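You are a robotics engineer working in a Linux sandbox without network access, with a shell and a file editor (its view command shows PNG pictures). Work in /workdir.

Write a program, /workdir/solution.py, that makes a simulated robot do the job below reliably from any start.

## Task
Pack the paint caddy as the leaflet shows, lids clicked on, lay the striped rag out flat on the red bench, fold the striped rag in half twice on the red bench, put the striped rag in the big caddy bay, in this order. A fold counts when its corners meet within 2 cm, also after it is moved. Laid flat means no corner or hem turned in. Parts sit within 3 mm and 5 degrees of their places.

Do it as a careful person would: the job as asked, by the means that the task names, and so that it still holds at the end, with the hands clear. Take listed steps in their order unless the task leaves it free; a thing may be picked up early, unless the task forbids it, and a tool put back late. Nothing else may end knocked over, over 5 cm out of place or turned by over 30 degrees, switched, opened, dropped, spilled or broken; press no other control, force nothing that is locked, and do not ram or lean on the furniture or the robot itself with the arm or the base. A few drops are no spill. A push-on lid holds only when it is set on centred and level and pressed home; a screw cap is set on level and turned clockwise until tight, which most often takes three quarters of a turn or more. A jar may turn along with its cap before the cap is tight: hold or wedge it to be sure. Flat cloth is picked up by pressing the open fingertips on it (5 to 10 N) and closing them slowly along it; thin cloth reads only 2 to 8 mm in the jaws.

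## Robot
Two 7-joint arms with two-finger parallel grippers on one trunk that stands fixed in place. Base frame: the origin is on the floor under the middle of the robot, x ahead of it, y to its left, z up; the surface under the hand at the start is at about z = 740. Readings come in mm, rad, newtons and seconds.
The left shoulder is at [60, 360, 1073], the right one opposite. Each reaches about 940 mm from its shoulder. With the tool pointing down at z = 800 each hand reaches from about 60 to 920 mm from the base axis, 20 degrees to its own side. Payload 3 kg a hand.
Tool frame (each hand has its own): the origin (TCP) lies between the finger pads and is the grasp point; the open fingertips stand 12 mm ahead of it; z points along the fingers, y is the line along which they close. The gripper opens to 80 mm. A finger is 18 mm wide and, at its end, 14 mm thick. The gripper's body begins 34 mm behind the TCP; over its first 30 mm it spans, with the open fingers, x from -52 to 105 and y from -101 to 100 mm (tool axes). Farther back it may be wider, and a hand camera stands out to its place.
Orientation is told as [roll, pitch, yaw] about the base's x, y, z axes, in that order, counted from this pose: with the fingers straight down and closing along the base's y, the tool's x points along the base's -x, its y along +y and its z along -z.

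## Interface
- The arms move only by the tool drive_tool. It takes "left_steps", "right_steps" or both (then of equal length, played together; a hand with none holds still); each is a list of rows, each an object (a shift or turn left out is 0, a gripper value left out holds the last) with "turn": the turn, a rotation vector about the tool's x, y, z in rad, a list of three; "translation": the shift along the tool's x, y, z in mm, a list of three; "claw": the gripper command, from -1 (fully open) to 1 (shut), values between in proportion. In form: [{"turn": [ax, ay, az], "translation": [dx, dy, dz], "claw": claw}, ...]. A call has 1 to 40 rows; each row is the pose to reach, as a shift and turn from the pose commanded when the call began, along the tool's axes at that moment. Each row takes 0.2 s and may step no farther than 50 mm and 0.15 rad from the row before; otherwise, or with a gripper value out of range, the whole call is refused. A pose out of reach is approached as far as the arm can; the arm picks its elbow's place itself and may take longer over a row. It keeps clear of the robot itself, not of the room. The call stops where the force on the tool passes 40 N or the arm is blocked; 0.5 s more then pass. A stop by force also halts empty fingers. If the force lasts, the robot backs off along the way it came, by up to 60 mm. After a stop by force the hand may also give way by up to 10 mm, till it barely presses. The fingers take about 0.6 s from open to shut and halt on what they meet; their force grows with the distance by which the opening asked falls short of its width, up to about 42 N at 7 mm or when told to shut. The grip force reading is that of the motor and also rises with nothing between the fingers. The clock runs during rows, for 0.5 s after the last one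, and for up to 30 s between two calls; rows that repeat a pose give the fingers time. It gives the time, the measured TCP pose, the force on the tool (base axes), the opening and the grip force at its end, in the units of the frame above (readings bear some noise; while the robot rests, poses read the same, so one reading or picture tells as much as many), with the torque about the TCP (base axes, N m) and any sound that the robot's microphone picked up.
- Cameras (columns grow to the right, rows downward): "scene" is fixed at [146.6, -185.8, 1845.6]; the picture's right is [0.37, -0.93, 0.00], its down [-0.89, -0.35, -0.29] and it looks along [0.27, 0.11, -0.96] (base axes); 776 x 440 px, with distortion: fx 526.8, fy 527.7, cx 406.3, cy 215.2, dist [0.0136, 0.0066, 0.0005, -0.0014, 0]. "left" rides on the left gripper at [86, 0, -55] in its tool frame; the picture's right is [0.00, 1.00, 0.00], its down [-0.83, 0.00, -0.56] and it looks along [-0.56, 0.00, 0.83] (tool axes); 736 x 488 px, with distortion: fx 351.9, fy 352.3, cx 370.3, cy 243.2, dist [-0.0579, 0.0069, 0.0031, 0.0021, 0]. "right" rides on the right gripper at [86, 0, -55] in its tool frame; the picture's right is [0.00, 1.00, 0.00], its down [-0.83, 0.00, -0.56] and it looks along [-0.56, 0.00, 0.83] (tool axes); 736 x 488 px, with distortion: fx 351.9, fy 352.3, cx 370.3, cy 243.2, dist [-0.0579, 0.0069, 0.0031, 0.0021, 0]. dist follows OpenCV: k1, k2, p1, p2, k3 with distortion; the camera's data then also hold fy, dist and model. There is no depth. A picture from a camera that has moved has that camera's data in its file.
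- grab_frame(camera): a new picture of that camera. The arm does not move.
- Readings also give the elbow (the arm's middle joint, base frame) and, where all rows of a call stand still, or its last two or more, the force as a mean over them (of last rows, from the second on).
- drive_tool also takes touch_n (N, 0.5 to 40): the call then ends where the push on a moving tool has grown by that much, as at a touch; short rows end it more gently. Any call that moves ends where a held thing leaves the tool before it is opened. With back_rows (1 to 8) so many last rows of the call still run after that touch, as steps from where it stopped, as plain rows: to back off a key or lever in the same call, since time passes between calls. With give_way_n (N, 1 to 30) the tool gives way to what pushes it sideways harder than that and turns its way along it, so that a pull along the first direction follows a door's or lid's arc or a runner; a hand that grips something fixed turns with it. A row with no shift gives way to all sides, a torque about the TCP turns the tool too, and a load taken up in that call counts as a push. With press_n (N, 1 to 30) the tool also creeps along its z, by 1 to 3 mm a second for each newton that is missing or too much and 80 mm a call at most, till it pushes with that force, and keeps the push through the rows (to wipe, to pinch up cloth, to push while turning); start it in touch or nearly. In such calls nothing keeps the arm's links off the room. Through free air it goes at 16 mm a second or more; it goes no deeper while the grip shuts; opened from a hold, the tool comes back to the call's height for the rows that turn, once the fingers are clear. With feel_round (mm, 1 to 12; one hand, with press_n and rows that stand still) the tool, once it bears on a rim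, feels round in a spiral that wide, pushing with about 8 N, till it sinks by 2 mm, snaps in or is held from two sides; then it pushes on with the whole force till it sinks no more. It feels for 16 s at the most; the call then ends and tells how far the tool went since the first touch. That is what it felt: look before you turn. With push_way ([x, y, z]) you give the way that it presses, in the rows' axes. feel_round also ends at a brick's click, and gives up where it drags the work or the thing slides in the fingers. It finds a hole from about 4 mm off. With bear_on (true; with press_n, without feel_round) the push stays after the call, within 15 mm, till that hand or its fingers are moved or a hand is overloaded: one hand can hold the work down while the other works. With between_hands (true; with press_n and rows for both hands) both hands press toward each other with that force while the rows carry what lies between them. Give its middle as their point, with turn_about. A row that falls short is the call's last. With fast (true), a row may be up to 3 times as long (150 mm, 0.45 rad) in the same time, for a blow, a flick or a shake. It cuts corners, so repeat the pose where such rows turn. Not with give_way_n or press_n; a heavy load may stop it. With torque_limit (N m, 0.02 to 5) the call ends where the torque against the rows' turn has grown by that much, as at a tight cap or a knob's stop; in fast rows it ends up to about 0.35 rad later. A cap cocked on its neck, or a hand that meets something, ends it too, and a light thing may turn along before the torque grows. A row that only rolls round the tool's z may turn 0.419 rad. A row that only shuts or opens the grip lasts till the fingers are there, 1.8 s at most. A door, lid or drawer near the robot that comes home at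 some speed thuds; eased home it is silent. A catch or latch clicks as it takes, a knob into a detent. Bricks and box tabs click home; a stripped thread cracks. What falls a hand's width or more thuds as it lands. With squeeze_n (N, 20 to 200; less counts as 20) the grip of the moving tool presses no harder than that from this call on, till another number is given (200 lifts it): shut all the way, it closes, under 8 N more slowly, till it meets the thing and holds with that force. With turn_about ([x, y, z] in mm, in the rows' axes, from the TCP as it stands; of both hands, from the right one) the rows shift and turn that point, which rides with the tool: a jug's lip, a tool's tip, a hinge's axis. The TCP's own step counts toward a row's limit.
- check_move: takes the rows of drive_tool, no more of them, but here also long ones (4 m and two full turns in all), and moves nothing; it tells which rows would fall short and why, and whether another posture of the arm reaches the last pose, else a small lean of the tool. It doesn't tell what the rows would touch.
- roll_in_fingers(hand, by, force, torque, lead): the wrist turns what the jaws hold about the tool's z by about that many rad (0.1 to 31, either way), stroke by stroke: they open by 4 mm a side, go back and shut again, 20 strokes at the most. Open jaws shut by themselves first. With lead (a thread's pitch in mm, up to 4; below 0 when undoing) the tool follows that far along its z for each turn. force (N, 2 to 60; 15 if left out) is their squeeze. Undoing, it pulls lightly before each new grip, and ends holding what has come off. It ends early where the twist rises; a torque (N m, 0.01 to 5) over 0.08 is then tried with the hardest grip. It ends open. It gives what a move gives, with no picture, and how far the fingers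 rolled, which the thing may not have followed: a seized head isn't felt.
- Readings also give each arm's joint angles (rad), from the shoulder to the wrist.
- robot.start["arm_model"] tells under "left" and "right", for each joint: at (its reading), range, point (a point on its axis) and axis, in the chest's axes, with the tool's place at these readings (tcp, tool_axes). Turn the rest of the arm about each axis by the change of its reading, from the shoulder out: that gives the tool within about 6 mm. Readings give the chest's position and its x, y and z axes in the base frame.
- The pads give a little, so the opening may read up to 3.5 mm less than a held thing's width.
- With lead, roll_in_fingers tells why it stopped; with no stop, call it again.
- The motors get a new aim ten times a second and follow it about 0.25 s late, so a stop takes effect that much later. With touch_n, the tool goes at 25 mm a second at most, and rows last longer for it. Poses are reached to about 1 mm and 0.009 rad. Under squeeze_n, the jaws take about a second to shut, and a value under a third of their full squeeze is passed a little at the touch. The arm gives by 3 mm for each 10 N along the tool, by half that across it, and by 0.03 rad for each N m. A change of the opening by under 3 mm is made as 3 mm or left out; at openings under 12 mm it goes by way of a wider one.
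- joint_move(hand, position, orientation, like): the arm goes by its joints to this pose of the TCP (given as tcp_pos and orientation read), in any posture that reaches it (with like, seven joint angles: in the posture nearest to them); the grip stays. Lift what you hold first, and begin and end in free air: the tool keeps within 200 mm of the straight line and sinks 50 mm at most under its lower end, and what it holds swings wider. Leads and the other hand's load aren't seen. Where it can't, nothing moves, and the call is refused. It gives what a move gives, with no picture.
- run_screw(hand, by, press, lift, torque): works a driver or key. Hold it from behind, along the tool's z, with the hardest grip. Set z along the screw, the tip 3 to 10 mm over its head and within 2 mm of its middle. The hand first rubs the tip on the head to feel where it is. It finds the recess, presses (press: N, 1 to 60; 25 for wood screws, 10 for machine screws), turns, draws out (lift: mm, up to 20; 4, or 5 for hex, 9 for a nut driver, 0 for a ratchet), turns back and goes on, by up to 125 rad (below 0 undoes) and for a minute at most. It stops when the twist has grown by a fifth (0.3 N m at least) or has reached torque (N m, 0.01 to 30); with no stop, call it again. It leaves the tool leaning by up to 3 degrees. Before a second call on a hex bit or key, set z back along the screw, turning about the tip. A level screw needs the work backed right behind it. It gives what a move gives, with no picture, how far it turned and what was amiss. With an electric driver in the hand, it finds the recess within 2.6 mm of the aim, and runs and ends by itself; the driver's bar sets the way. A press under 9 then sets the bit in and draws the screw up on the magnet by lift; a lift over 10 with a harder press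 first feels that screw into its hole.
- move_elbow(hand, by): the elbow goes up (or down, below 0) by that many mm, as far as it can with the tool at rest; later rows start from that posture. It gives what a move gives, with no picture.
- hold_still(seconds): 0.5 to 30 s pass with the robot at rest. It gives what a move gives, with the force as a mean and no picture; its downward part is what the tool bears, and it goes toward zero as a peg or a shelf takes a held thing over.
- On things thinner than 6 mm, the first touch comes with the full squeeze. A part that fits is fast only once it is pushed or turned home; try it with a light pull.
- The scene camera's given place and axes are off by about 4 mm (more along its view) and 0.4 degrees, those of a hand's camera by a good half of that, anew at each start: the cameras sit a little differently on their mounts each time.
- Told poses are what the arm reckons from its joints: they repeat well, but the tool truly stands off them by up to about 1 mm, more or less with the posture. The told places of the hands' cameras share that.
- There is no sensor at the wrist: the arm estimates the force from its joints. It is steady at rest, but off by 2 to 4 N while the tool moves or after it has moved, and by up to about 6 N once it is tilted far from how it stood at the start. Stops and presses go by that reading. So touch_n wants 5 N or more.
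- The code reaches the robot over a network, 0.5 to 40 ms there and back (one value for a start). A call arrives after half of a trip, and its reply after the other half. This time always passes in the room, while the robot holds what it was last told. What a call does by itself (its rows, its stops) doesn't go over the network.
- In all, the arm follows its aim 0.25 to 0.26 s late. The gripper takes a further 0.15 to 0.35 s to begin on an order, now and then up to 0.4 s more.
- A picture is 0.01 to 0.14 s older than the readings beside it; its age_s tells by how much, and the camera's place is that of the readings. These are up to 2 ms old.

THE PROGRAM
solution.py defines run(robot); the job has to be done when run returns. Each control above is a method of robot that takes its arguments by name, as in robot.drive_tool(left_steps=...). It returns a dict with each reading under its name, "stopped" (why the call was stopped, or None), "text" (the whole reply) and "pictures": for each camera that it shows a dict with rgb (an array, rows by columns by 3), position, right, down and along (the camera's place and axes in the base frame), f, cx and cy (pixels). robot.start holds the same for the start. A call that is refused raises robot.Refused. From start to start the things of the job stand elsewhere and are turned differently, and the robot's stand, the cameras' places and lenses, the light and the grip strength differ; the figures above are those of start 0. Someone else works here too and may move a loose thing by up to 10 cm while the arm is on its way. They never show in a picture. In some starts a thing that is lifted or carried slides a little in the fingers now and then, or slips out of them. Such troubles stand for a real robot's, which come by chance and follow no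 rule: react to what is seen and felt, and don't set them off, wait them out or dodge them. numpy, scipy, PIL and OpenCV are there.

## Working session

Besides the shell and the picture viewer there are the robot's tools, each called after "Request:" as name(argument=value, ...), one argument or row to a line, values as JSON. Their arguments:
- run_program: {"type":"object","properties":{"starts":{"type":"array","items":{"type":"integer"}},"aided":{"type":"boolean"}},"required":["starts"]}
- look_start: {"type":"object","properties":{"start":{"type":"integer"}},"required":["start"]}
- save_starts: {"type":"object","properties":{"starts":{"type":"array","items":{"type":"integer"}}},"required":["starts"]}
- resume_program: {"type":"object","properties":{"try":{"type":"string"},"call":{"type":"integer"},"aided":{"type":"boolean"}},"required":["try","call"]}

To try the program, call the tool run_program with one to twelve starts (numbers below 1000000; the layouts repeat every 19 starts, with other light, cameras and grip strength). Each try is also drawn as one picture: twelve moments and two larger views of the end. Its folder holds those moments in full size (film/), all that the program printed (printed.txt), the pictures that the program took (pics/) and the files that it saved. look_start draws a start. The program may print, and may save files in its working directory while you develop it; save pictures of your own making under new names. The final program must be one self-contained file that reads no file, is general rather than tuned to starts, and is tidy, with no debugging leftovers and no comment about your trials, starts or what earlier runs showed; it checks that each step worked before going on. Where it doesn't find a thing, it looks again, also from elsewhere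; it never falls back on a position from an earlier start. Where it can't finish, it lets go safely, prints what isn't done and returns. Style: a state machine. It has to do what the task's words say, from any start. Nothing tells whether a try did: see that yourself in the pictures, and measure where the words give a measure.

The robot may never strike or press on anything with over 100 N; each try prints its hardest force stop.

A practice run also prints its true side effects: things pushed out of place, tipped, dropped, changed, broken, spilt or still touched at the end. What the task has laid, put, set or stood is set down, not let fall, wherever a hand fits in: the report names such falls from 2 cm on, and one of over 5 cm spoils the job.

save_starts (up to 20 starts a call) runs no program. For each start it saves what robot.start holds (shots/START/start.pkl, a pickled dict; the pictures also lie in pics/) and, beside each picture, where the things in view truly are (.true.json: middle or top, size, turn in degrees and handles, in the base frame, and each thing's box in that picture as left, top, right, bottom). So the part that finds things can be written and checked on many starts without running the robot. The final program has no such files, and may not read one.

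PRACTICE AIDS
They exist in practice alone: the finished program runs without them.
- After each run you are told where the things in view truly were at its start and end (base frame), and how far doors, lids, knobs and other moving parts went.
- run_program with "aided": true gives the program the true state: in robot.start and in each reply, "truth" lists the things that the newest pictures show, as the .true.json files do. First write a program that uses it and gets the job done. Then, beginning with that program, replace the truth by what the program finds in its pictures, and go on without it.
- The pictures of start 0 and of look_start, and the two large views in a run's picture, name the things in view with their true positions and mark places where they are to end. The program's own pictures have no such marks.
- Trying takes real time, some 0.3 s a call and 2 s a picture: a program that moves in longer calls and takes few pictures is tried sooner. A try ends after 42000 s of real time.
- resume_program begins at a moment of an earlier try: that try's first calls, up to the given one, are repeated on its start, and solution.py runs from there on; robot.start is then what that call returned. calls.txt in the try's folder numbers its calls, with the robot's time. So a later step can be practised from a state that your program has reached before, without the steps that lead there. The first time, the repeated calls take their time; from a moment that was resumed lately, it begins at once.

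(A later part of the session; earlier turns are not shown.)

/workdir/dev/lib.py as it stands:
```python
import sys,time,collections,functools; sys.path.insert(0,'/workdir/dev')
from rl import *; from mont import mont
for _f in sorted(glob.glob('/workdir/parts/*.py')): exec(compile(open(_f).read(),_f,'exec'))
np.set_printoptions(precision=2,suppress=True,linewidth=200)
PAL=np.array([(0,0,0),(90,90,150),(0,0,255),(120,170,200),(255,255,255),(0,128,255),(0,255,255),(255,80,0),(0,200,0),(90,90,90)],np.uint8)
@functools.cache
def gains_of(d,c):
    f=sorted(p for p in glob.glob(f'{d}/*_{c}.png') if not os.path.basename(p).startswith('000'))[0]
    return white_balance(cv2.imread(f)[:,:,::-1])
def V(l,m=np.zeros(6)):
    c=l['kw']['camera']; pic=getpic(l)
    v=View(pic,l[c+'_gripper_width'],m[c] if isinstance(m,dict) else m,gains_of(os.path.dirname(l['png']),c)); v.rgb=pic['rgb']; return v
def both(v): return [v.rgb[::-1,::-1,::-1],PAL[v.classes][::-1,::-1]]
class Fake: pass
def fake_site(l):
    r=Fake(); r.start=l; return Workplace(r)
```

View /workdir/view/a.png

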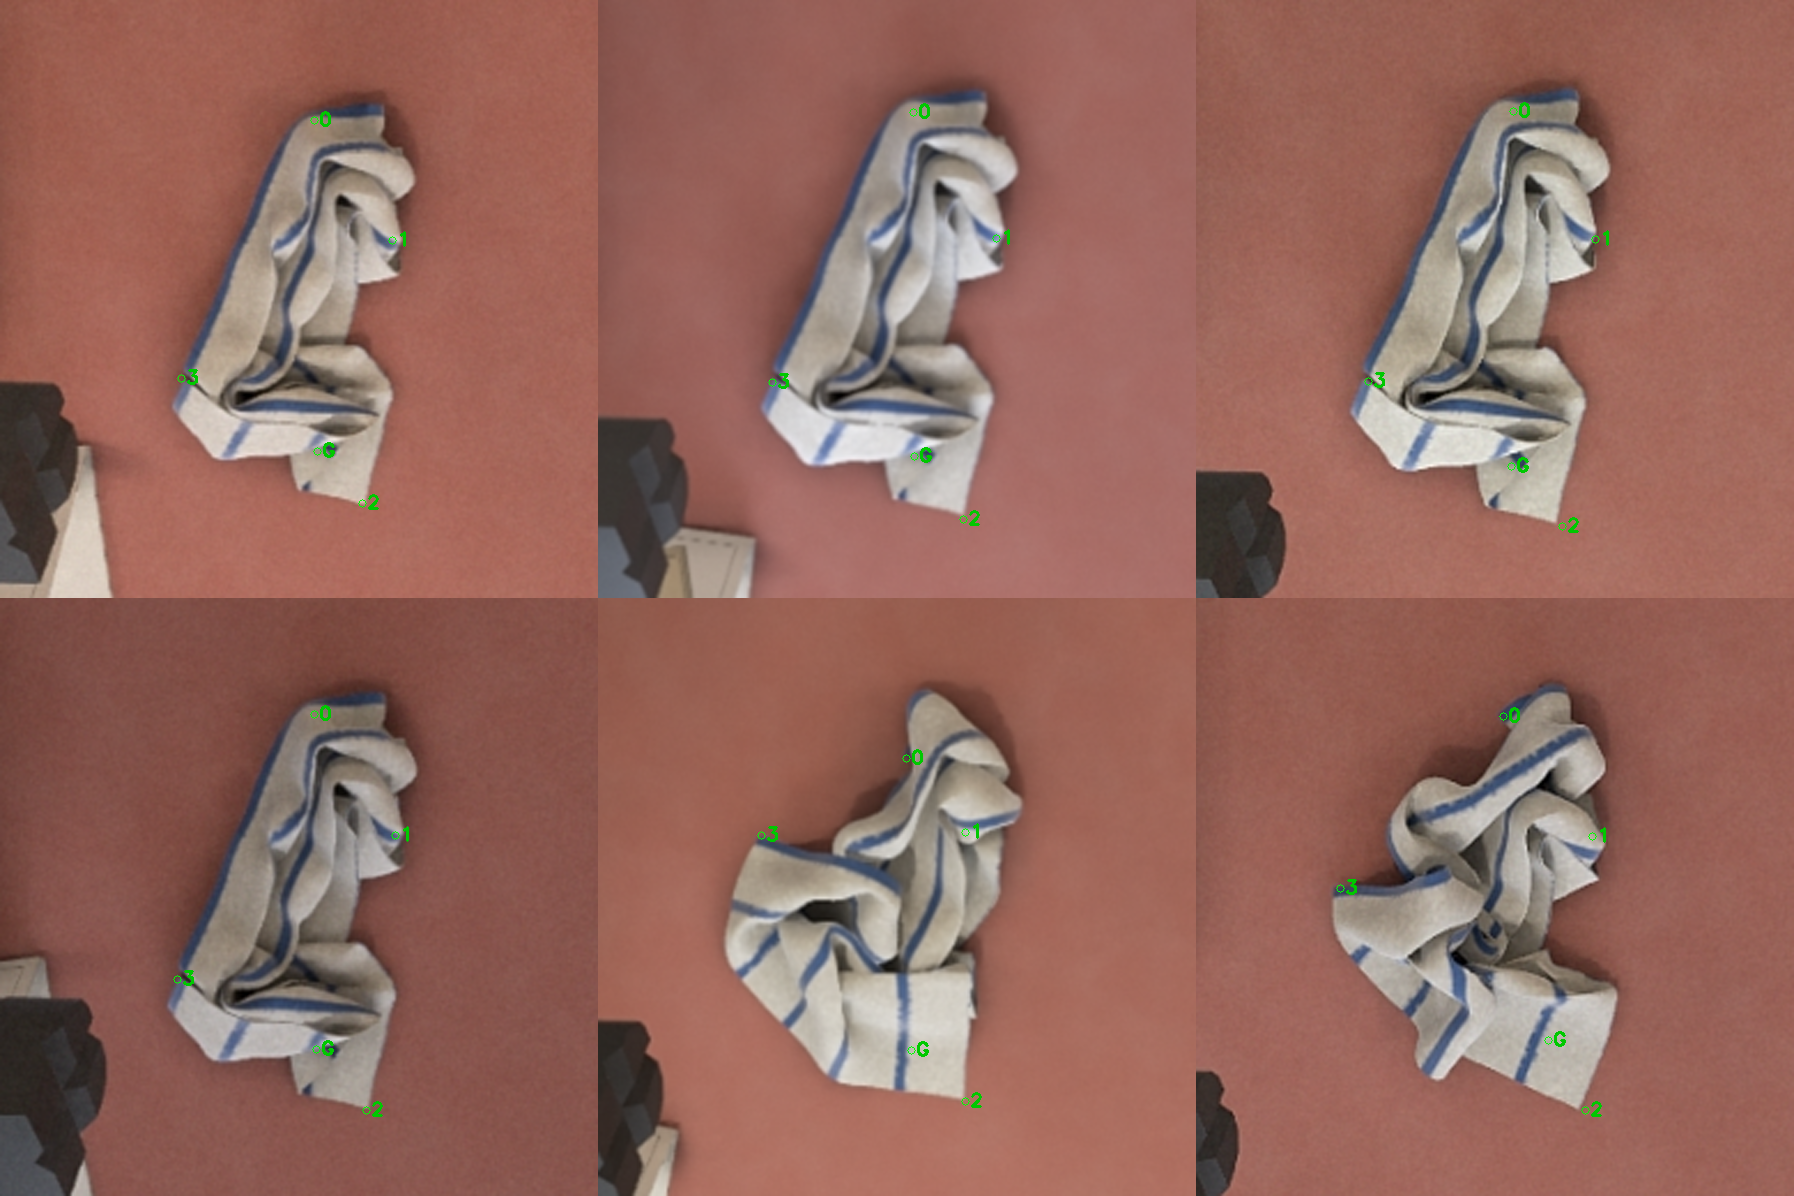

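```bash
cd /workdir
grep -n "^def \|^class \|    def " parts/20_sight.py; sed -n '/^class View/,/^def shifts/p' parts/20_sight.py | head -210; grep -n "HEM_" dev/50_rag_tandem.py.txt | head -3; cat dev/rx.py | head -40
```

```text
13:def votes(good, bad=-1.0):
21:def white_balance(rgb):
32:class View:
35:    def __init__(self, picture, opening, mount, gains):
46:    def remount(self, mount):
52:    def _classify(self):
72:    def _hide_fingers(self, opening):
83:    def hide(self, points):
87:    def _pixels(self, local):
97:    def project(self, points):
100:    def rays(self, pixels):
105:    def onto(self, pixels, z):
110:    def classes_at(self, points):
117:    def colours_at(self, points):
121:    def edges_near(self, points, normals, reach):
135:class Grid:
138:    def __init__(self, middle, reach, cell):
144:    def level(self, z):
147:    def read(self, cells, xy):
153:def placed(pose, points):
161:def within(pose, points):
168:def patch(x0, x1, y0, y1, nx, ny):
172:def border(half_x, half_y, count):
176:def match_pattern(views, pattern, z, middle, reach, yaws, cell):
198:def find_pattern(views, pattern, z, middle, reach):
204:def climb(score, start, steps, rounds):
242:def along_brush(x0, x1, count, offset):
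255:def edge_line(start, end, z, gap):
263:def edge_box(x0, x1, y0, y1, z, gap):
268:def caddy_edges():
277:def brush_edges():
289:def trace_edges(view, pose, edges, reach, blockers=()):
298:def edge_errors(view, pose, edges, pixels):
305:def fit_edges(view, pose, edges, blockers=()):
317:def calibrate(views, pose, depth):
322:    def errors(values):
353:class Thing:
356:    def __init__(self, kind, paint, middle, axes=np.eye(3)):
361:    def name(self):
365:    def tilt(self):
368:    def moved(self, shift, turn=np.zeros(3)):
371:    def carried(self, place, axes):
375:    def held(self, place, axes):
379:    def _pierce(self, eye, rays, radius):
388:    def covers(self, eye, rays, grown=0.0):
394:    def render(self, eye, rays):
411:    def contours(self, eye):
428:    def snapped(self, view, freedoms, above=-np.inf):
432:        def posed(amounts):
435:        def errors(amounts):
454:    def outline(self):
465:class Likeness:
468:    def __init__(self, views, thing, reach, grain):
484:    def score(self, thing):
487:    def fit(self, thing, steps, rounds):
492:    def quality(self, thing):
499:        def share(where, wanted):
511:def shifts(step, *directions):
515:def turns(step, *directions):
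522:def paint_spots(view, paint, z, middle, reach):
class View:
    """A picture of a hand's camera with its geometry, each pixel classed by its colour."""

    def __init__(self, picture, opening, mount, gains):
        self.smooth = cv2.GaussianBlur((np.asarray(picture["rgb"]) * gains / 255).astype(np.float32), (0, 0), 0.8)
        u, _, vt = np.linalg.svd(np.array([picture[k] for k in ("right", "down", "along")], float))
        self.told = np.array(picture["position"], float), u @ vt
        self.lens = np.array([[picture["f"], 0, picture["cx"]],
                              [0, picture.get("fy", picture["f"]), picture["cy"]], [0, 0, 1.0]])
        self.distortion = np.array(picture.get("dist", np.zeros(5)), float)
        self.remount(mount)
        self.classes = self._classify()
        self._hide_fingers(opening)

    def remount(self, mount):
        """Correct the told pose by a shift and a turn of the camera on its mount."""
        place, axes = self.told
        self.place = place + mount[:3] @ axes
        self.axes = turned(mount[3:]) @ axes

    def _classify(self):
        hue, saturation, value = cv2.split(cv2.cvtColor(self.smooth, cv2.COLOR_RGB2HSV))
        hue = (hue + 60) % 360 - 60
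        reddish = (hue > -25) & (hue < 15) & (saturation > 0.2)
        bench_hue, bench_saturation = 9.0, 0.43
        if reddish.mean() > 0.08:
            bench_hue, bench_saturation = np.median(hue[reddish]), np.median(saturation[reddish])
        warm = np.clip(bench_hue + 5.5, 12.5, 17.0)
        classes = np.full(hue.shape, UNKNOWN, np.uint8)
        classes[(hue > -25) & (hue <= warm + 3)] = BENCH
        classes[(hue > -25) & (hue <= warm) & (saturation > min(bench_saturation + 0.1, 0.56))] = RED
        classes[(hue > 26) & (hue < 62)] = WOOD
        classes[(hue > warm) & (hue < 29) & (saturation > 0.4)] = ORANGE
        classes[(hue > 38) & (hue < 68) & (saturation > np.clip(0.47 - 0.012 * (hue - 42), 0.33, 1))] = YELLOW
        classes[saturation < 0.2] = WHITE
        classes[(hue >= 68) & (hue < 170) & (saturation > 0.13)] = GREEN
        classes[(hue > 190) & (hue < 245) & (saturation > 0.2)] = BLUE
        classes[value < 0.09] = UNKNOWN
        return classes

    def _hide_fingers(self, opening):
        pad = [(-2, 14), (16, 14), (16, -10), (-2, -10)]
        shank = [(3, -8), (16, 14), (29, -34), (29, -45), (8, -45)]
        for side in (-1, 1):
            for outline in (pad, shank):
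                points = np.array([(x, side * (opening / 2 + y), z) for y, z in outline for x in (-12, 12)])
                pixels = self._pixels((points - CAMERA_PLACE) @ CAMERA_AXES.T)
                hull = cv2.convexHull(pixels.round().astype(np.int32))
                cv2.fillConvexPoly(self.classes, hull, HIDDEN)
                cv2.polylines(self.classes, [hull], True, HIDDEN, 10)

    def hide(self, points):
        """Leave out of account the part of the picture that these points span."""
        cv2.fillConvexPoly(self.classes, cv2.convexHull(self.project(points).round().astype(np.int32)), HIDDEN)

    def _pixels(self, local):
        depth = np.maximum(local[..., 2], np.linalg.norm(local[..., :2], axis=-1) / 3 + 1e-6)
        x, y = local[..., 0] / depth, local[..., 1] / depth
        k1, k2, p1, p2, k3 = self.distortion
        r2 = x * x + y * y
        gain = 1 + r2 * (k1 + r2 * (k2 + r2 * k3))
        bent = np.stack([x * gain + 2 * p1 * x * y + p2 * (r2 + 2 * x * x),
                         y * gain + 2 * p2 * x * y + p1 * (r2 + 2 * y * y)], -1)
        return bent * np.diag(self.lens)[:2] + self.lens[:2, 2]

    def project(self, points):
        return self._pixels((np.asarray(points, float) - self.place) @ self.axes.T)

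    def rays(self, pixels):
        pixels = np.asarray(pixels, float).reshape(-1, 1, 2)
        flat = cv2.undistortPoints(pixels, self.lens, self.distortion).reshape(-1, 2)
        return np.column_stack([flat, np.ones(len(flat))]) @ self.axes

    def onto(self, pixels, z):
        """Where the rays of these pixels pass the height z."""
        rays = self.rays(pixels)
        return self.place + rays * ((z - self.place[2]) / rays[:, 2])[:, None]

    def classes_at(self, points):
        column, row = np.moveaxis(self.project(points).round().astype(int), -1, 0)
        rows, columns = self.classes.shape
        inside = (column >= 0) & (column < columns) & (row >= 0) & (row < rows)
        found = self.classes[row.clip(0, rows - 1), column.clip(0, columns - 1)]
        return np.where(inside, found, HIDDEN).astype(np.uint8)

    def colours_at(self, points):
        """Colours at a two-dimensional array of points."""
        return cv2.remap(self.smooth, self.project(points).astype(np.float32), None, cv2.INTER_LINEAR)

    def edges_near(self, points, normals, reach):
        """The sharpest change of colour along the normal of each point, and whether there is one."""
        offsets = np.linspace(-reach, reach, 25)
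        lines = points[:, None] + normals[:, None] * offsets[:, None]
        colours = np.log(self.colours_at(lines) + 0.03)
        slope = np.linalg.norm(ndimage.gaussian_filter1d(colours, 1.2, axis=1, order=1, mode="nearest"), axis=2)
        peak = slope.argmax(axis=1).clip(1, len(offsets) - 2)
        before, top, after = (slope[np.arange(len(points)), peak + k] for k in (-1, 0, 1))
        found = (self.classes_at(lines) != HIDDEN).all(axis=1) & (peak > 2) & (peak < len(offsets) - 3)
        found &= top / (offsets[1] - offsets[0]) > 0.05
        fine = peak + 0.5 * (after - before) / np.maximum(2 * top - before - after, 1e-6)
        return points + normals * np.interp(fine, np.arange(len(offsets)), offsets)[:, None], found


class Grid:
    """Square cells over the bench; the first index runs along x, the second along y."""

    def __init__(self, middle, reach, cell):
        self.cell = cell
        self.half = int(math.ceil(reach / cell))
        self.origin = np.asarray(middle, float)[:2] - self.half * cell
        self.xy = self.origin + cell * np.moveaxis(np.indices((2 * self.half + 1,) * 2), 0, -1)

    def level(self, z):
        return np.dstack([self.xy, np.full(self.xy.shape[:2], float(z))])

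    def read(self, cells, xy):
        index = np.round((np.asarray(xy)[..., :2] - self.origin) / self.cell).astype(int)
        index = index.clip(0, 2 * self.half)
        return cells[index[..., 0], index[..., 1]]


def placed(pose, points):
    """Points of a thing's own frame in the base frame, for its pose (x, y, yaw)."""
    points = np.array(points, float)
    cos, sin = heading(pose[2])
    points[..., :2] = points[..., :2] @ np.array([[cos, sin], [-sin, cos]]) + pose[:2]
    return points


def within(pose, points):
    """Points of the base frame in the frame of a thing at this pose (x, y, yaw)."""
    points = np.array(points, float)
    points[..., :2] -= pose[:2]
    return placed(np.array([0.0, 0.0, -pose[2]]), points)


def patch(x0, x1, y0, y1, nx, ny):
    return np.array([(x, y) for x in np.linspace(x0, x1, nx) for y in np.linspace(y0, y1, ny)])


def border(half_x, half_y, count):
    return np.vstack([patch(-half_x, half_x, -half_y, half_y, *n) for n in ((count, 2), (2, count))])


def match_pattern(views, pattern, z, middle, reach, yaws, cell):
    """Best pose (x, y, yaw) of a flat pattern of (points, votes, weight), and its score up to 1."""
    margin = int(max(np.linalg.norm(points, axis=1).max() for points, _, _ in pattern) / cell) + 2
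    grid = Grid(middle, reach + margin * cell, cell)
    seen = np.array([view.classes_at(grid.level(z)) for view in views])
    shown = np.maximum((seen != HIDDEN).sum(axis=0), 1).astype(np.float32)
    size = len(shown) - 2 * margin
    whole = sum(weight for _, _, weight in pattern)
    layers = [table[seen].sum(axis=0) / shown * (weight / whole / len(points)) for points, table, weight in pattern]
    best = None, -1e9
    for yaw in yaws:
        total = np.zeros((size, size), np.float32)
        for (points, _, _), layer in zip(pattern, layers):
            for i, j in np.round(placed(np.array([0, 0, yaw]), points) / cell).astype(int) + margin:
                total += layer[i:i + size, j:j + size]
        total = cv2.GaussianBlur(total, (0, 0), 0.7)
        i, j = np.unravel_index(total.argmax(), total.shape)
        if total[i, j] > best[1]:
            best = np.array([*grid.xy[i + margin, j + margin], yaw]), float(total[i, j])
    return best


def find_pattern(views, pattern, z, middle, reach):
    """Search for a flat pattern at any turn, first coarsely, then finely."""
    pose, _ = match_pattern(views, pattern, z, middle, reach, np.radians(np.arange(-180, 180, 4)), 4.0)
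    return match_pattern(views, pattern, z, pose, 8, pose[2] + np.radians(np.arange(-4, 4.1, 0.5)), 1.0)


def climb(score, start, steps, rounds):
    """Maximise a score by pattern search, halving the steps each round."""
    best, top = np.array(start, float), score(np.array(start, float))
    steps = np.array(steps, float)
    for _ in range(rounds):
        for _ in range(12):
            before = top
            for step in steps:
                for trial in (best + step, best - step):
                    value = score(trial)
                    if value > top:
                        best, top = trial, value
                        break
            if top == before:
                break
        steps /= 2
    return best, top


# ---------------------------------------------------------------- caddy and brush
# The caddy's frame: x runs along the holes toward the orange one, y toward the big bay.

CADDY_HALF = np.array([142.0, 167.0])
CADDY_TOP, CADDY_FLOOR, SLOT_FLOOR = BENCH_Z + 36, BENCH_Z + 6, BENCH_Z + 20
HOLES = {"green": (-102.0, -75.0), "blue": (-34.0, -75.0), "yellow": (34.0, -75.0), "orange": (102.0, -75.0)}
SLOT_MIDDLE = np.array([0.0, -138.0])
BAY_MIDDLE, BAY_HALF = np.array([0.0, 69.0]), np.array([136.0, 92.0])
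NOT_WOOD = votes((BENCH, RED, WHITE, BLUE, UNKNOWN))
CADDY_PATTERN = [(patch(x - 19, x + 19, -42, -32, 5, 2), votes([PAINTS[paint]]), 1.0)
                 for paint, (x, _) in HOLES.items()]
CADDY_PATTERN += [(border(139, 164, 12), votes([WOOD]), 3.0), (border(147, 172, 12), NOT_WOOD, 1.5),
                  (patch(-68, 68, -40, -28, 3, 2), votes([WOOD]), 1.0)]

# The brush's frame: x runs toward the bristles.
BRUSH_THICK = 16.0
BRUSH_SIDE = np.array([(-104, 7.0), (-70, 9.7), (-18, 6.8), (25, 18.5), (104, 19.0)])


15:HEM_GRIP, HEM_OPENING, HEM_ANCHOR, HEM_SHORT, HEM_ROLL, HEM_Z, HEM_MIDDLE = 20.0, 46.0, 0.0, 27.0, -0.4, 778.0, -5.0
35:    return [subframe(half, HEM_MIDDLE, side * RAG_SHORT / 2, -math.pi / 2) for side in (-1, 1)]
325:        later = [shifted(pair(130, 0.3), lifted, (-HEM_GRIP, 0, PINCH_Z)),

# ---- rag experiment helpers (dev only)
def dev_site(robot):
    r = robot.hold_still(seconds=0.5); robot.start = r
    site = Workplace(robot); robot.grab_frame(camera='scene')
    site.packed = set(PARTS)
    site.bench = np.array([670., -75, 0]); site.caddy = np.array([515., -349, 0]); site.leaflet = np.array([682., -428, 0])
    site.mounts = {'right': np.array([-2.45, 1.81, 1.15, -3.16e-03, -5.5e-03, -1.19e-03]), 'left': np.array([1.43, .44, 1.94, -3.18e-03, 1.4e-03, -5.04e-03])}
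    return site
def corners(site, tag='', cam='scene'):
    site.robot.grab_frame(camera=cam)
    t = site.robot.truth['striped rag']
    c = np.array(t['own_corners'], float)
    print('RAG', tag, c.astype(int).tolist(), {k: v for k, v in t.items() if 'open' in k or 'flat' in k})
    return c
def jaw_axes(hand, xy, closing):
    """fingers down, closing along this bearing"""
    yaws = [wrap(closing - math.pi / 2), wrap(closing + math.pi / 2)]
    return attitude(min(yaws, key=lambda y: abs(wrap(y + SIDE[hand] * 0.6))))
def pinch(site, spots, opening=40, steps=5, force=7, z=758):
    arms = site.arms
    arms.travel({h: arms.route(h, at(xy, z + 25), ax, 860) for h, (xy, ax) in spots.items()}, opening=opening)
    arms.travel({h: [(at(xy, z), ax)] for h, (xy, ax) in spots.items()}, speed=80)
    arms.jaws(list(spots), [opening] * 3, press_n=force)
    gaps = list(np.linspace(opening, 13, steps)[1:]) + [0] * 4
    arms.play({h: [(arms.aim[h][0] + arms.aim[h][1][:, 0] * 0.3 * ((k + 1) % 2), arms.aim[h][1], g) for k, g in enumerate(gaps)] for h in spots}, press_n=force)
def to(site, speed=240, **poses):
    site.arms.travel({h: [(np.array(p, float), site.arms.aim[h][1]) if len(p) == 3 else (np.array(p[0], float), p[1]) for p in ps] for h, ps in poses.items()}, speed=speed)
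def top_view(site, hand='left', xy=(560, 170), tag='', distance=400):
    site.look_at(hand, at(xy, 740), distance, attitude(0, 0.35))
    t = site.robot.truth['striped rag']; c = np.array(t['own_corners'], float)
    print('RAG', tag, c.astype(int).tolist(), np.array(t['corners']).astype(int).tolist(), t['top_z'], t['lies_open'])
    return c
def arc(a, b, height, n=10):
    a, b = np.array(a, float), np.array(b, float)
    return [a + (b - a) * s + UP * height * math.sin(math.pi * s) for s in np.arange(1, n + 1) / n]
def taut(site, most=60, back=6):
    arms = site.arms
    way = unit(at(arms.aim['left'][0] - arms.aim['right'][0], 0))
    felt = arms.travel({h: [(arms.aim[h][0] + SIDE[h] * way * most / 2, arms.aim[h][1])] for h in HANDS}, speed=12, touch_n=5)
```

```bash
cd /workdir && cat dev/t_dry.py; grep -E "^(flat|pinched|hung|laid|folded|mid|over|open|twice|before|bay|TRUE|[a-z]+ )" runs/022*/printed.txt | cut -c1-200 | head -30
```

```text
from lib import *
import traceback
def layout(s):
    T={}
    for f in glob.glob(f'/workdir/shots/{s}/pics/*.true.json'):
        j=json.load(open(f)); j=j if isinstance(j,list) else j.get('things',j)
        T.update({t['name']:t for t in j})
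    return T
class Bot:
    class Refused(Exception): pass
    def __init__(s):
        s.p={h:PARKING[h] for h in HANDS}; s.w={h:80 for h in HANDS}; s.start=s.read(); s.t=0; s.worst={}; s.state=''
    def read(s,stopped=None):
        r={'stopped':stopped,'text':''}
        for h,(p,a) in s.p.items():
            r[h+'_tcp_pos']=p; r[h+'_orientation']=Rotation.from_matrix(a@FINGERS_DOWN).as_euler('xyz'); r[h+'_gripper_width']=max(s.w[h],3); r[h+'_joint angles']=[0]*7
        return r
    def drive_tool(s,**kw):
        for h in HANDS:
            p,a=s.p[h]
            for st in kw.get(h+'_steps',[]):
                q,b=p+a@st['translation'],a@turned(st['turn'])
                assert norm(q-s.p[h][0])<=50 and norm(turn_between(b,s.p[h][1]))<=.15
                s.p[h]=q,b
                if 'claw' in st: s.w[h]=(1-st['claw'])*40
                for k,v in (('far',stretch(h,q,b)-700),('near',235-stretch(h,q,b)),('twist',100*(abs(angles(h,q,b)[1])-2.7)),('hit',-clearance(q,b,s.w[h],s.obs))):
                    if v>0: s.worst[s.state,h,k]=max(s.worst.get((s.state,h,k),0),round(v))
        s.t+=.5+.2*len(kw.get('left_steps') or kw['right_steps'])
        return s.read('the force on the tool' if kw.get('touch_n')==5 else None)
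def poly(site,pts,stripe=0.0):
    g=Grid(site.bench,640,2.0); m=cv2.fillPoly(np.zeros(g.xy.shape[:2],np.uint8),[((np.array(pts)-g.origin)/2)[:,::-1].round().astype(np.int32)],1)>0
    return Outline(g,m,(g.xy@heading(stripe+math.pi/2))%48<8,m|~m)
def dry(s,verbose=False):
    T=layout(s); b=Bot(); site=Workplace(b); f=Folder(site)
    xy=lambda t:np.array(t.get('centre',t.get('top')))[:2]
    cad=xy(next(t for n,t in T.items() if n=='paint caddy')); site.caddy=at(cad,0); site.bench=at(cad+(155,275),0)
    lf=T.get('leaflet'); site.leaflet=at(xy(lf)-(97,0),0) if lf else site.bench+(30,-200,0)
    site.packed=set(PARTS); site.mounts={h:np.zeros(6) for h in HANDS}; b.obs=site.obstacles()
    rag=T['striped rag']; c=np.array(rag['own_corners'])[:,:2]; f.spot=np.array(rag['centre'][:2])
    site.look=lambda h:None; site.find_caddy_from_above=lambda:site.look_at("right", at(placed(site.caddy, BAY_MIDDLE + (50, 0)), CADDY_FLOOR), 330, attitude(site.caddy[2], 0.5))
    cur=[poly(site,[c[2],c[2]-(280,0),c[2]-(300,60),c[2]-(280,120),c[2]-(40,140),c[2]-(0,90)])]; lanes=[]
    def see(hand,spot,distance):
        site.look_at(hand,at(spot+(0.2*distance,0),740),distance,attitude(0,.5))
        f.outline=cur[0]; return cur[0]
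    f.see=see; dr=f.drape; chir=(-1)**(s//19+s)*CH
    def drape(frame,ways,path,size,*a,**k):
        l=dr(frame,ways,path,size,*a,**k); lanes.append(((l-site.caddy)*(1,1,57.3)).round().astype(int).tolist())
        way=-np.sign(within(l,f.spot)[0]); lanes[-1].append(int(way))
        if path is TRAIL_PATH: cur[0]=poly(site,placed(l,[(0,0),(-240,90),(-480,0),(-240,-90)]),l[2]+chir*.6); lanes.pop()
        elif path is SPAN_PATH: cur[0]=poly(site,placed(l,[(0,255),(-way*230,105) if LONG else (-way*100,100),(-way*170,0),(-way*230,-105),(0,-255)]),l[2]+math.pi/2+(way*.6 if LONG else -way*.5)); lanes.pop()
        elif path is HALVE_PATH: cur[0]=poly(site,placed(l,[(-22,146),(196,146),(196,-146),(-22,-146)]))
        elif path is QUARTER_PATH: cur[0]=poly(site,placed(l,[(30,110),(-118,110),(-118,-110),(30,-110)]))
        else: d,e=size[0]-28,size[1]/2; cur[0]=poly(site,placed(l,[(way*18,e),(-way*d,e),(-way*d,-e),(way*18,-e)]))
        return l
    f.drape=drape
    st=State.READ_RAG; n=0
    try:
        while st is not State.CHECK_BAY and n<12:
            b.state=st.name; n+=1; st=getattr(f,st.name.lower())()
    except Setback as e: print('  SETBACK',b.state,e)
    print(LONG,s,site.bench[:2],n,round(b.t),str(lanes).replace(' ',''),' '.join(f'{k[0][:7]}/{k[1][0]}/{k[2]}={v}' for k,v in b.worst.items()))
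import lib; lib.print=lambda *a:None; lib.match_pattern=lambda v,p,z,m,*a:(m,1)
for LONG,CH in eval(os.environ.get("K","((1,1),(1,-1),(0,1))")):
    for s in map(int,sys.argv[1:] or range(19)): dry(s)
real 408
```

```bash
cd /workdir; cp parts/50_rag.py dev/50_rag_026.py.txt; grep -h RAG runs/011*/printed.txt runs/016*/printed.txt runs/021*/printed.txt runs/022*/printed.txt | cut -c1-170; cat dev/e4.py; sed -n '/def run/,$p' runs/011*/solution.py | tail -62 | head -52
```

```text
RAG flat [[757, -99, 741], [472, -90, 754], [477, 335, 741], [760, 319, 742]] [[477, 335, 741], [472, -90, 754], [757, -99, 741], [760, 319, 742]] 754.0 0.97
RAG pinched [[743, -94, 746], [486, -89, 754], [501, 341, 741], [745, 317, 741]] {'lies_open': 0.92}
RAG mid [[584, -87, 831], [489, -86, 754], [498, 341, 741], [596, 332, 829]] {'lies_open': 0.52}
RAG mid [[584, -87, 831], [489, -86, 754], [498, 341, 741], [596, 332, 830]] {'lies_open': 0.52}
RAG open [[538, -75, 755], [483, -85, 752], [499, 340, 741], [522, 327, 765]] {'lies_open': 0.48}
RAG wiped [[471, -78, 755], [482, -88, 745], [497, 340, 741], [496, 331, 760]] {'lies_open': 0.49}
RAG folded [[471, -78, 755], [482, -88, 745], [497, 340, 741], [496, 331, 760]] [[471, -78, 755], [611, -99, 742], [631, 333, 756], [497, 340, 741]] 760.0 0.49
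RAG pinched [[471, -66, 755], [483, -76, 747], [504, 339, 741], [513, 331, 775]] {'lies_open': 0.48}
RAG mid [[471, -66, 755], [483, -76, 747], [492, 83, 874], [504, 61, 903]] {'lies_open': 0.26}
RAG open [[473, -69, 755], [484, -78, 745], [490, -59, 772], [481, -75, 746]] {'lies_open': 0.26}
RAG twice [[471, -70, 753], [484, -78, 745], [487, -67, 767], [480, -76, 746]] [[471, -70, 753], [612, -85, 742], [629, 130, 743], [482, 137, 744]] 769.0 0.26
RAG pinched [[486, -81, 750], [488, -92, 747], [505, -74, 783], [498, -85, 745]] {'lies_open': 0.24}
RAG hung [[485, -20, 995], [613, -11, 840], [502, 4, 1049], [502, -27, 1011]] {'lies_open': 0.08}
RAG dipped [[596, -218, 942], [598, -339, 786], [619, -235, 1001], [586, -237, 960]] {'lies_open': 0.08}
RAG laid [[401, -216, 751], [552, -347, 747], [413, -244, 803], [394, -236, 756]] {'lies_open': 0.24}
RAG bay [[400, -208, 750], [552, -347, 747], [383, -219, 764], [380, -215, 747]] [[380, -215, 747], [392, -349, 747], [595, -345, 753], [603, -204, 748]] 775.0 0.26
RAG flat [[757, -99, 741], [472, -90, 754], [477, 335, 741], [760, 319, 742]] {'lies_open': 0.97}
RAG laid [[540, -101, 744], [539, -92, 756], [542, 334, 746], [544, 329, 744]] {'lies_open': 0.49}
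RAG folded [[540, -101, 744], [539, -92, 756], [542, 334, 746], [544, 329, 744]] [[542, 334, 746], [540, -101, 744], [678, -102, 752], [685, 326, 752]] 759.0 0.5
RAG pinched [[539, -85, 744], [538, -76, 756], [562, 346, 754], [561, 341, 745]] {'lies_open': 0.47}
RAG mid [[539, -85, 744], [538, -75, 756], [547, 157, 905], [564, 168, 899]] {'lies_open': 0.29}
RAG over [[539, -85, 744], [538, -75, 756], [538, -33, 771], [574, -9, 782]] {'lies_open': 0.26}
RAG open [[539, -85, 744], [537, -75, 756], [538, -60, 773], [540, -58, 781]] {'lies_open': 0.26}
RAG twice [[539, -85, 744], [535, -78, 750], [539, -84, 757], [530, -72, 751]] [[539, -85, 744], [677, -89, 752], [683, 125, 741], [537, 128, 746]] 765.0 0.27
RAG pinched [[543, -64, 744], [541, -56, 751], [545, -60, 757], [540, -50, 751]] {'lies_open': 0.19}
RAG hung [[549, -1, 794], [546, -8, 812], [548, -15, 811], [536, -16, 835]] {'lies_open': 0.07}
RAG hung [[549, 0, 794], [546, -8, 812], [548, -15, 811], [536, -16, 835]] {'lies_open': 0.07}
RAG down [[539, -330, 747], [552, -318, 749], [551, -334, 747], [591, -329, 747]] {'lies_open': 0.13}
RAG spread [[539, -330, 747], [564, -316, 749], [562, -331, 747], [607, -338, 747]] {'lies_open': 0.17}
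RAG bay [[539, -330, 747], [563, -315, 749], [563, -331, 747], [609, -336, 747]] [[436, -210, 760], [460, -353, 754], [609, -336, 747], [583, -201, 747]] 796.0 0.18
RAG flat [[757, -99, 741], [472, -90, 754], [477, 335, 741], [760, 319, 742]] {'lies_open': 0.97}
RAG pinched [[757, -85, 741], [473, -72, 753], [477, 318, 741], [765, 301, 743]] {'lies_open': 0.89}
RAG hung [[711, 157, 755], [747, -110, 755], [723, -137, 750], [714, 147, 751]] {'lies_open': 0.05}
RAG laid [[639, 163, 741], [642, -119, 757], [644, -136, 747], [640, 156, 742]] {'lies_open': 0.5}
RAG folded [[639, 163, 741], [642, -119, 757], [644, -136, 747], [640, 156, 742]] [[427, 156, 743], [435, -137, 753], [644, -136, 747], [639, 163, 741]] 757.0 0.51
RAG pinched [[637, 147, 742], [636, -129, 761], [612, -141, 748], [640, 141, 743]] {'lies_open': 0.47}
RAG mid [[637, 145, 742], [638, -14, 861], [623, -27, 849], [640, 138, 743]] {'lies_open': 0.3}
RAG over [[638, 145, 742], [640, 99, 777], [625, 83, 769], [641, 138, 743]] {'lies_open': 0.25}
RAG open [[638, 145, 742], [642, 126, 770], [630, 120, 772], [641, 138, 743]] {'lies_open': 0.26}
RAG twice [[638, 146, 741], [643, 144, 746], [637, 130, 757], [641, 139, 741]] [[423, 15, 754], [637, -9, 743], [643, 144, 746], [429, 150, 741]] 773.0 0.26
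RAG pinched [[638, 135, 741], [643, 133, 746], [632, 119, 755], [641, 128, 741]] {'lies_open': 0.24}
RAG before [[626, -78, 742], [625, -94, 746], [612, -107, 747], [629, -84, 741]] {'lies_open': 0.2}
RAG over [[625, -136, 741], [624, -152, 750], [610, -154, 775], [627, -141, 741]] {'lies_open': 0.22}
RAG over [[625, -135, 741], [624, -152, 750], [610, -154, 775], [627, -141, 741]] {'lies_open': 0.22}
RAG laid [[626, -203, 751], [624, -221, 752], [611, -237, 759], [627, -203, 749]] {'lies_open': 0.25}
RAG bay [[625, -202, 751], [624, -221, 752], [611, -237, 759], [627, -202, 749]] [[410, -347, 760], [616, -363, 754], [627, -202, 749], [413, -197, 747]] 782.0 0.27
RAG twice [[638, 146, 741], [643, 144, 746], [637, 130, 757], [641, 139, 741]] {'lies_open': 0.26}
RAG pinched [[640, 147, 741], [645, 146, 746], [639, 132, 756], [643, 140, 741]] {'lies_open': 0.24}
RAG dragged [[620, 71, 742], [624, 69, 746], [614, 49, 756], [624, 64, 741]] {'lies_open': 0.25}
RAG up30 [[612, 15, 741], [616, 14, 746], [607, -7, 756], [616, 9, 741]] {'lies_open': 0.23}
RAG before [[610, -58, 741], [613, -59, 747], [606, -78, 752], [614, -64, 741]] {'lies_open': 0.2}
RAG before [[610, -58, 741], [613, -59, 747], [606, -78, 752], [614, -64, 741]] {'lies_open': 0.2}
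RAG over [[613, -121, 742], [616, -122, 742], [608, -139, 750], [616, -125, 741]] {'lies_open': 0.21}
RAG over [[613, -121, 742], [616, -122, 742], [608, -139, 750], [616, -125, 741]] {'lies_open': 0.21}
RAG in [[611, -191, 751], [612, -191, 753], [605, -214, 762], [611, -191, 749]] {'lies_open': 0.24}
RAG laid [[611, -193, 751], [612, -193, 753], [605, -216, 763], [611, -193, 749]] {'lies_open': 0.25}
RAG open [[614, -189, 751], [613, -189, 753], [611, -207, 761], [614, -189, 749]] {'lies_open': 0.26}
RAG bay [[614, -189, 751], [613, -189, 753], [611, -210, 762], [614, -189, 749]] [[402, -196, 747], [411, -344, 750], [623, -338, 761], [614, -189, 749]] 771.0 0.26
def run(robot):
    site = dev_site(robot); arms = site.arms
    c = corners(site, 'twice', 'right')
    box = np.array(robot.truth['striped rag']['corners'])
    inner = box[np.argsort(box[:, 1])[:2], :2].mean(0) + (0, 30)
    B = attitude(0); v = np.array([0, 1.0])
    arms.travel({'right': arms.route('right', at(inner - 22 * v, 790), B, 860)}, opening=44)
    arms.move('right', at(inner - 22 * v, 762), speed=80)
    arms.jaws(['right'], [44] * 3, press_n=8)
    z = arms.aim['right'][0][2]
    gaps = [38, 32, 26, 20, 14, 0, 0, 0, 0, 0]; lag = [44, 38, 32, 26, 20, 14, 9, 6, 5, 4]
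    arms.play({'right': [(at(inner - w / 2 * v, z), B, g) for g, w in zip(gaps, lag)]}, press_n=8)
    corners(site, 'pinched', 'right')
    to(site, speed=70, right=[(525, 15, 762), (515, -60, 762)], left=[((450, 200, 930), attitude(-1.4, -0.7))])
    corners(site, 'dragged', 'right')
    T = attitude(0, 0, -0.45)
    to(site, speed=70, right=[((515, -110, 790), attitude(0, 0, -0.25))])
    corners(site, 'up30', 'right')
    to(site, speed=70, right=[((515, -165, 815), T)])
    corners(site, 'before', 'right'); corners(site, 'before', 'left')
    to(site, speed=70, right=[(515, -235, 815)])
    corners(site, 'over', 'left'); corners(site, 'over', 'right')
    to(site, speed=70, right=[((515, -285, 790), attitude(0, 0, -0.25)), ((515, -325, 772), attitude(0, 0, -0.3))])
    corners(site, 'in', 'right')
    to(site, speed=40, right=[(515, -329, 765)])
    corners(site, 'laid', 'right')
    arms.jaws(['right'], [30])
    corners(site, 'open', 'right')
    to(site, speed=60, right=[arms.aim['right'][0] + (0, -6, 15), arms.aim['right'][0] + (0, -15, 50)])
    c = top_view(site, 'right', (520, -280), 'bay', 300)
def taut(site, most=60, back=6):
    arms = site.arms
    way = unit(at(arms.aim['left'][0] - arms.aim['right'][0], 0))
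    felt = arms.travel({h: [(arms.aim[h][0] + SIDE[h] * way * most / 2, arms.aim[h][1])] for h in HANDS}, speed=12, touch_n=5)
    print('TAUT', felt, norm(arms.place('left') - arms.place('right')))
    return norm(arms.place('left') - arms.place('right')) - back
def pair(site, mid_y, gap, path, speed=150, axes=None):
    arms = site.arms
    arms.travel({h: [(np.array([x, mid_y + SIDE[h] * gap / 2, z]), axes[h] if axes else arms.aim[h][1]) for x, z in path] for h in HANDS}, speed=speed)
def run(robot):
    site = dev_site(robot); arms = site.arms
    c = top_view(site, 'left', (640, 110), 'flat')
    far, near = {'left': 3, 'right': 0}, {'left': 2, 'right': 1}
    pinch(site, {h: (c[far[h]][:2] + (-16, -14 * SIDE[h]), attitude(-SIDE[h] * math.pi / 2)) for h in HANDS})
    c = corners(site, 'pinched', 'right')
    start = {h: arms.aim[h][0] for h in HANDS}
    path = lambda c, h: arc(start[h], at(c[near[h]][:2] + (31, -14 * SIDE[h]), 762), 105)
    to(site, speed=120, **{h: path(c, h)[:7] for h in HANDS})
    corners(site, 'mid', 'left'); c = corners(site, 'mid', 'right')
    to(site, speed=120, **{h: path(c, h)[7:] for h in HANDS})
    arms.jaws(HANDS, [40])
    corners(site, 'open', 'right')
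    to(site, speed=50, **{h: [at(arms.aim[h][0], 759), at(arms.aim[h][0] - (48, 0, 0), 758)] for h in HANDS})
    arms.jaws(HANDS, [40] * 3, press_n=6)
    to(site, **{h: [arms.aim[h][0] + UP * 100] for h in HANDS})
    corners(site, 'wiped', 'right')
    c = top_view(site, 'left', (570, 110), 'folded', 330)
    pinch(site, {'left': (c[2][:2] + (50, -20), attitude(0))}, opening=46)
    c = corners(site, 'pinched', 'left')
    start = arms.aim['left'][0]
    path = lambda c: arc(start, at(c[1][:2] + (50, 36), 768), 160)
    to(site, speed=120, left=path(c)[:7])
    c = corners(site, 'mid', 'left')
    to(site, speed=120, left=path(c)[7:])
    arms.jaws(['left'], [50])
    corners(site, 'open', 'left')
    to(site, speed=50, left=[at(arms.aim['left'][0], 765), at(arms.aim['left'][0] - (0, 58, 0), 763)])
    arms.jaws(['left'], [50] * 3, press_n=6)
    to(site, left=[arms.aim['left'][0] + UP * 100])
    c = top_view(site, 'left', (560, 10), 'twice', 260)
    site.go('right', at(c[1][:2] + (55, 24), 800), attitude(0))
    pinch(site, {'right': (c[1][:2] + (55, 24), attitude(0))}, opening=56, z=764)
    corners(site, 'pinched', 'right')
    p = arms.aim['right'][0]
    to(site, speed=120, right=[p + (0, 30, 120), p + (0, 60, 270)])
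    top_view_pose = site.look('right')
    corners(site, 'hung', 'scene')
    to(site, speed=150, right=[((630, -268, 1030), attitude(-math.pi / 2)), ((620, -268, 975), attitude(-math.pi / 2))])
    corners(site, 'dipped', 'right')
    to(site, speed=100, right=[(570, -268, 935), (450, -268, 810), (428, -268, 774)])
    corners(site, 'laid', 'right')
    arms.jaws(['right'], [50])
```

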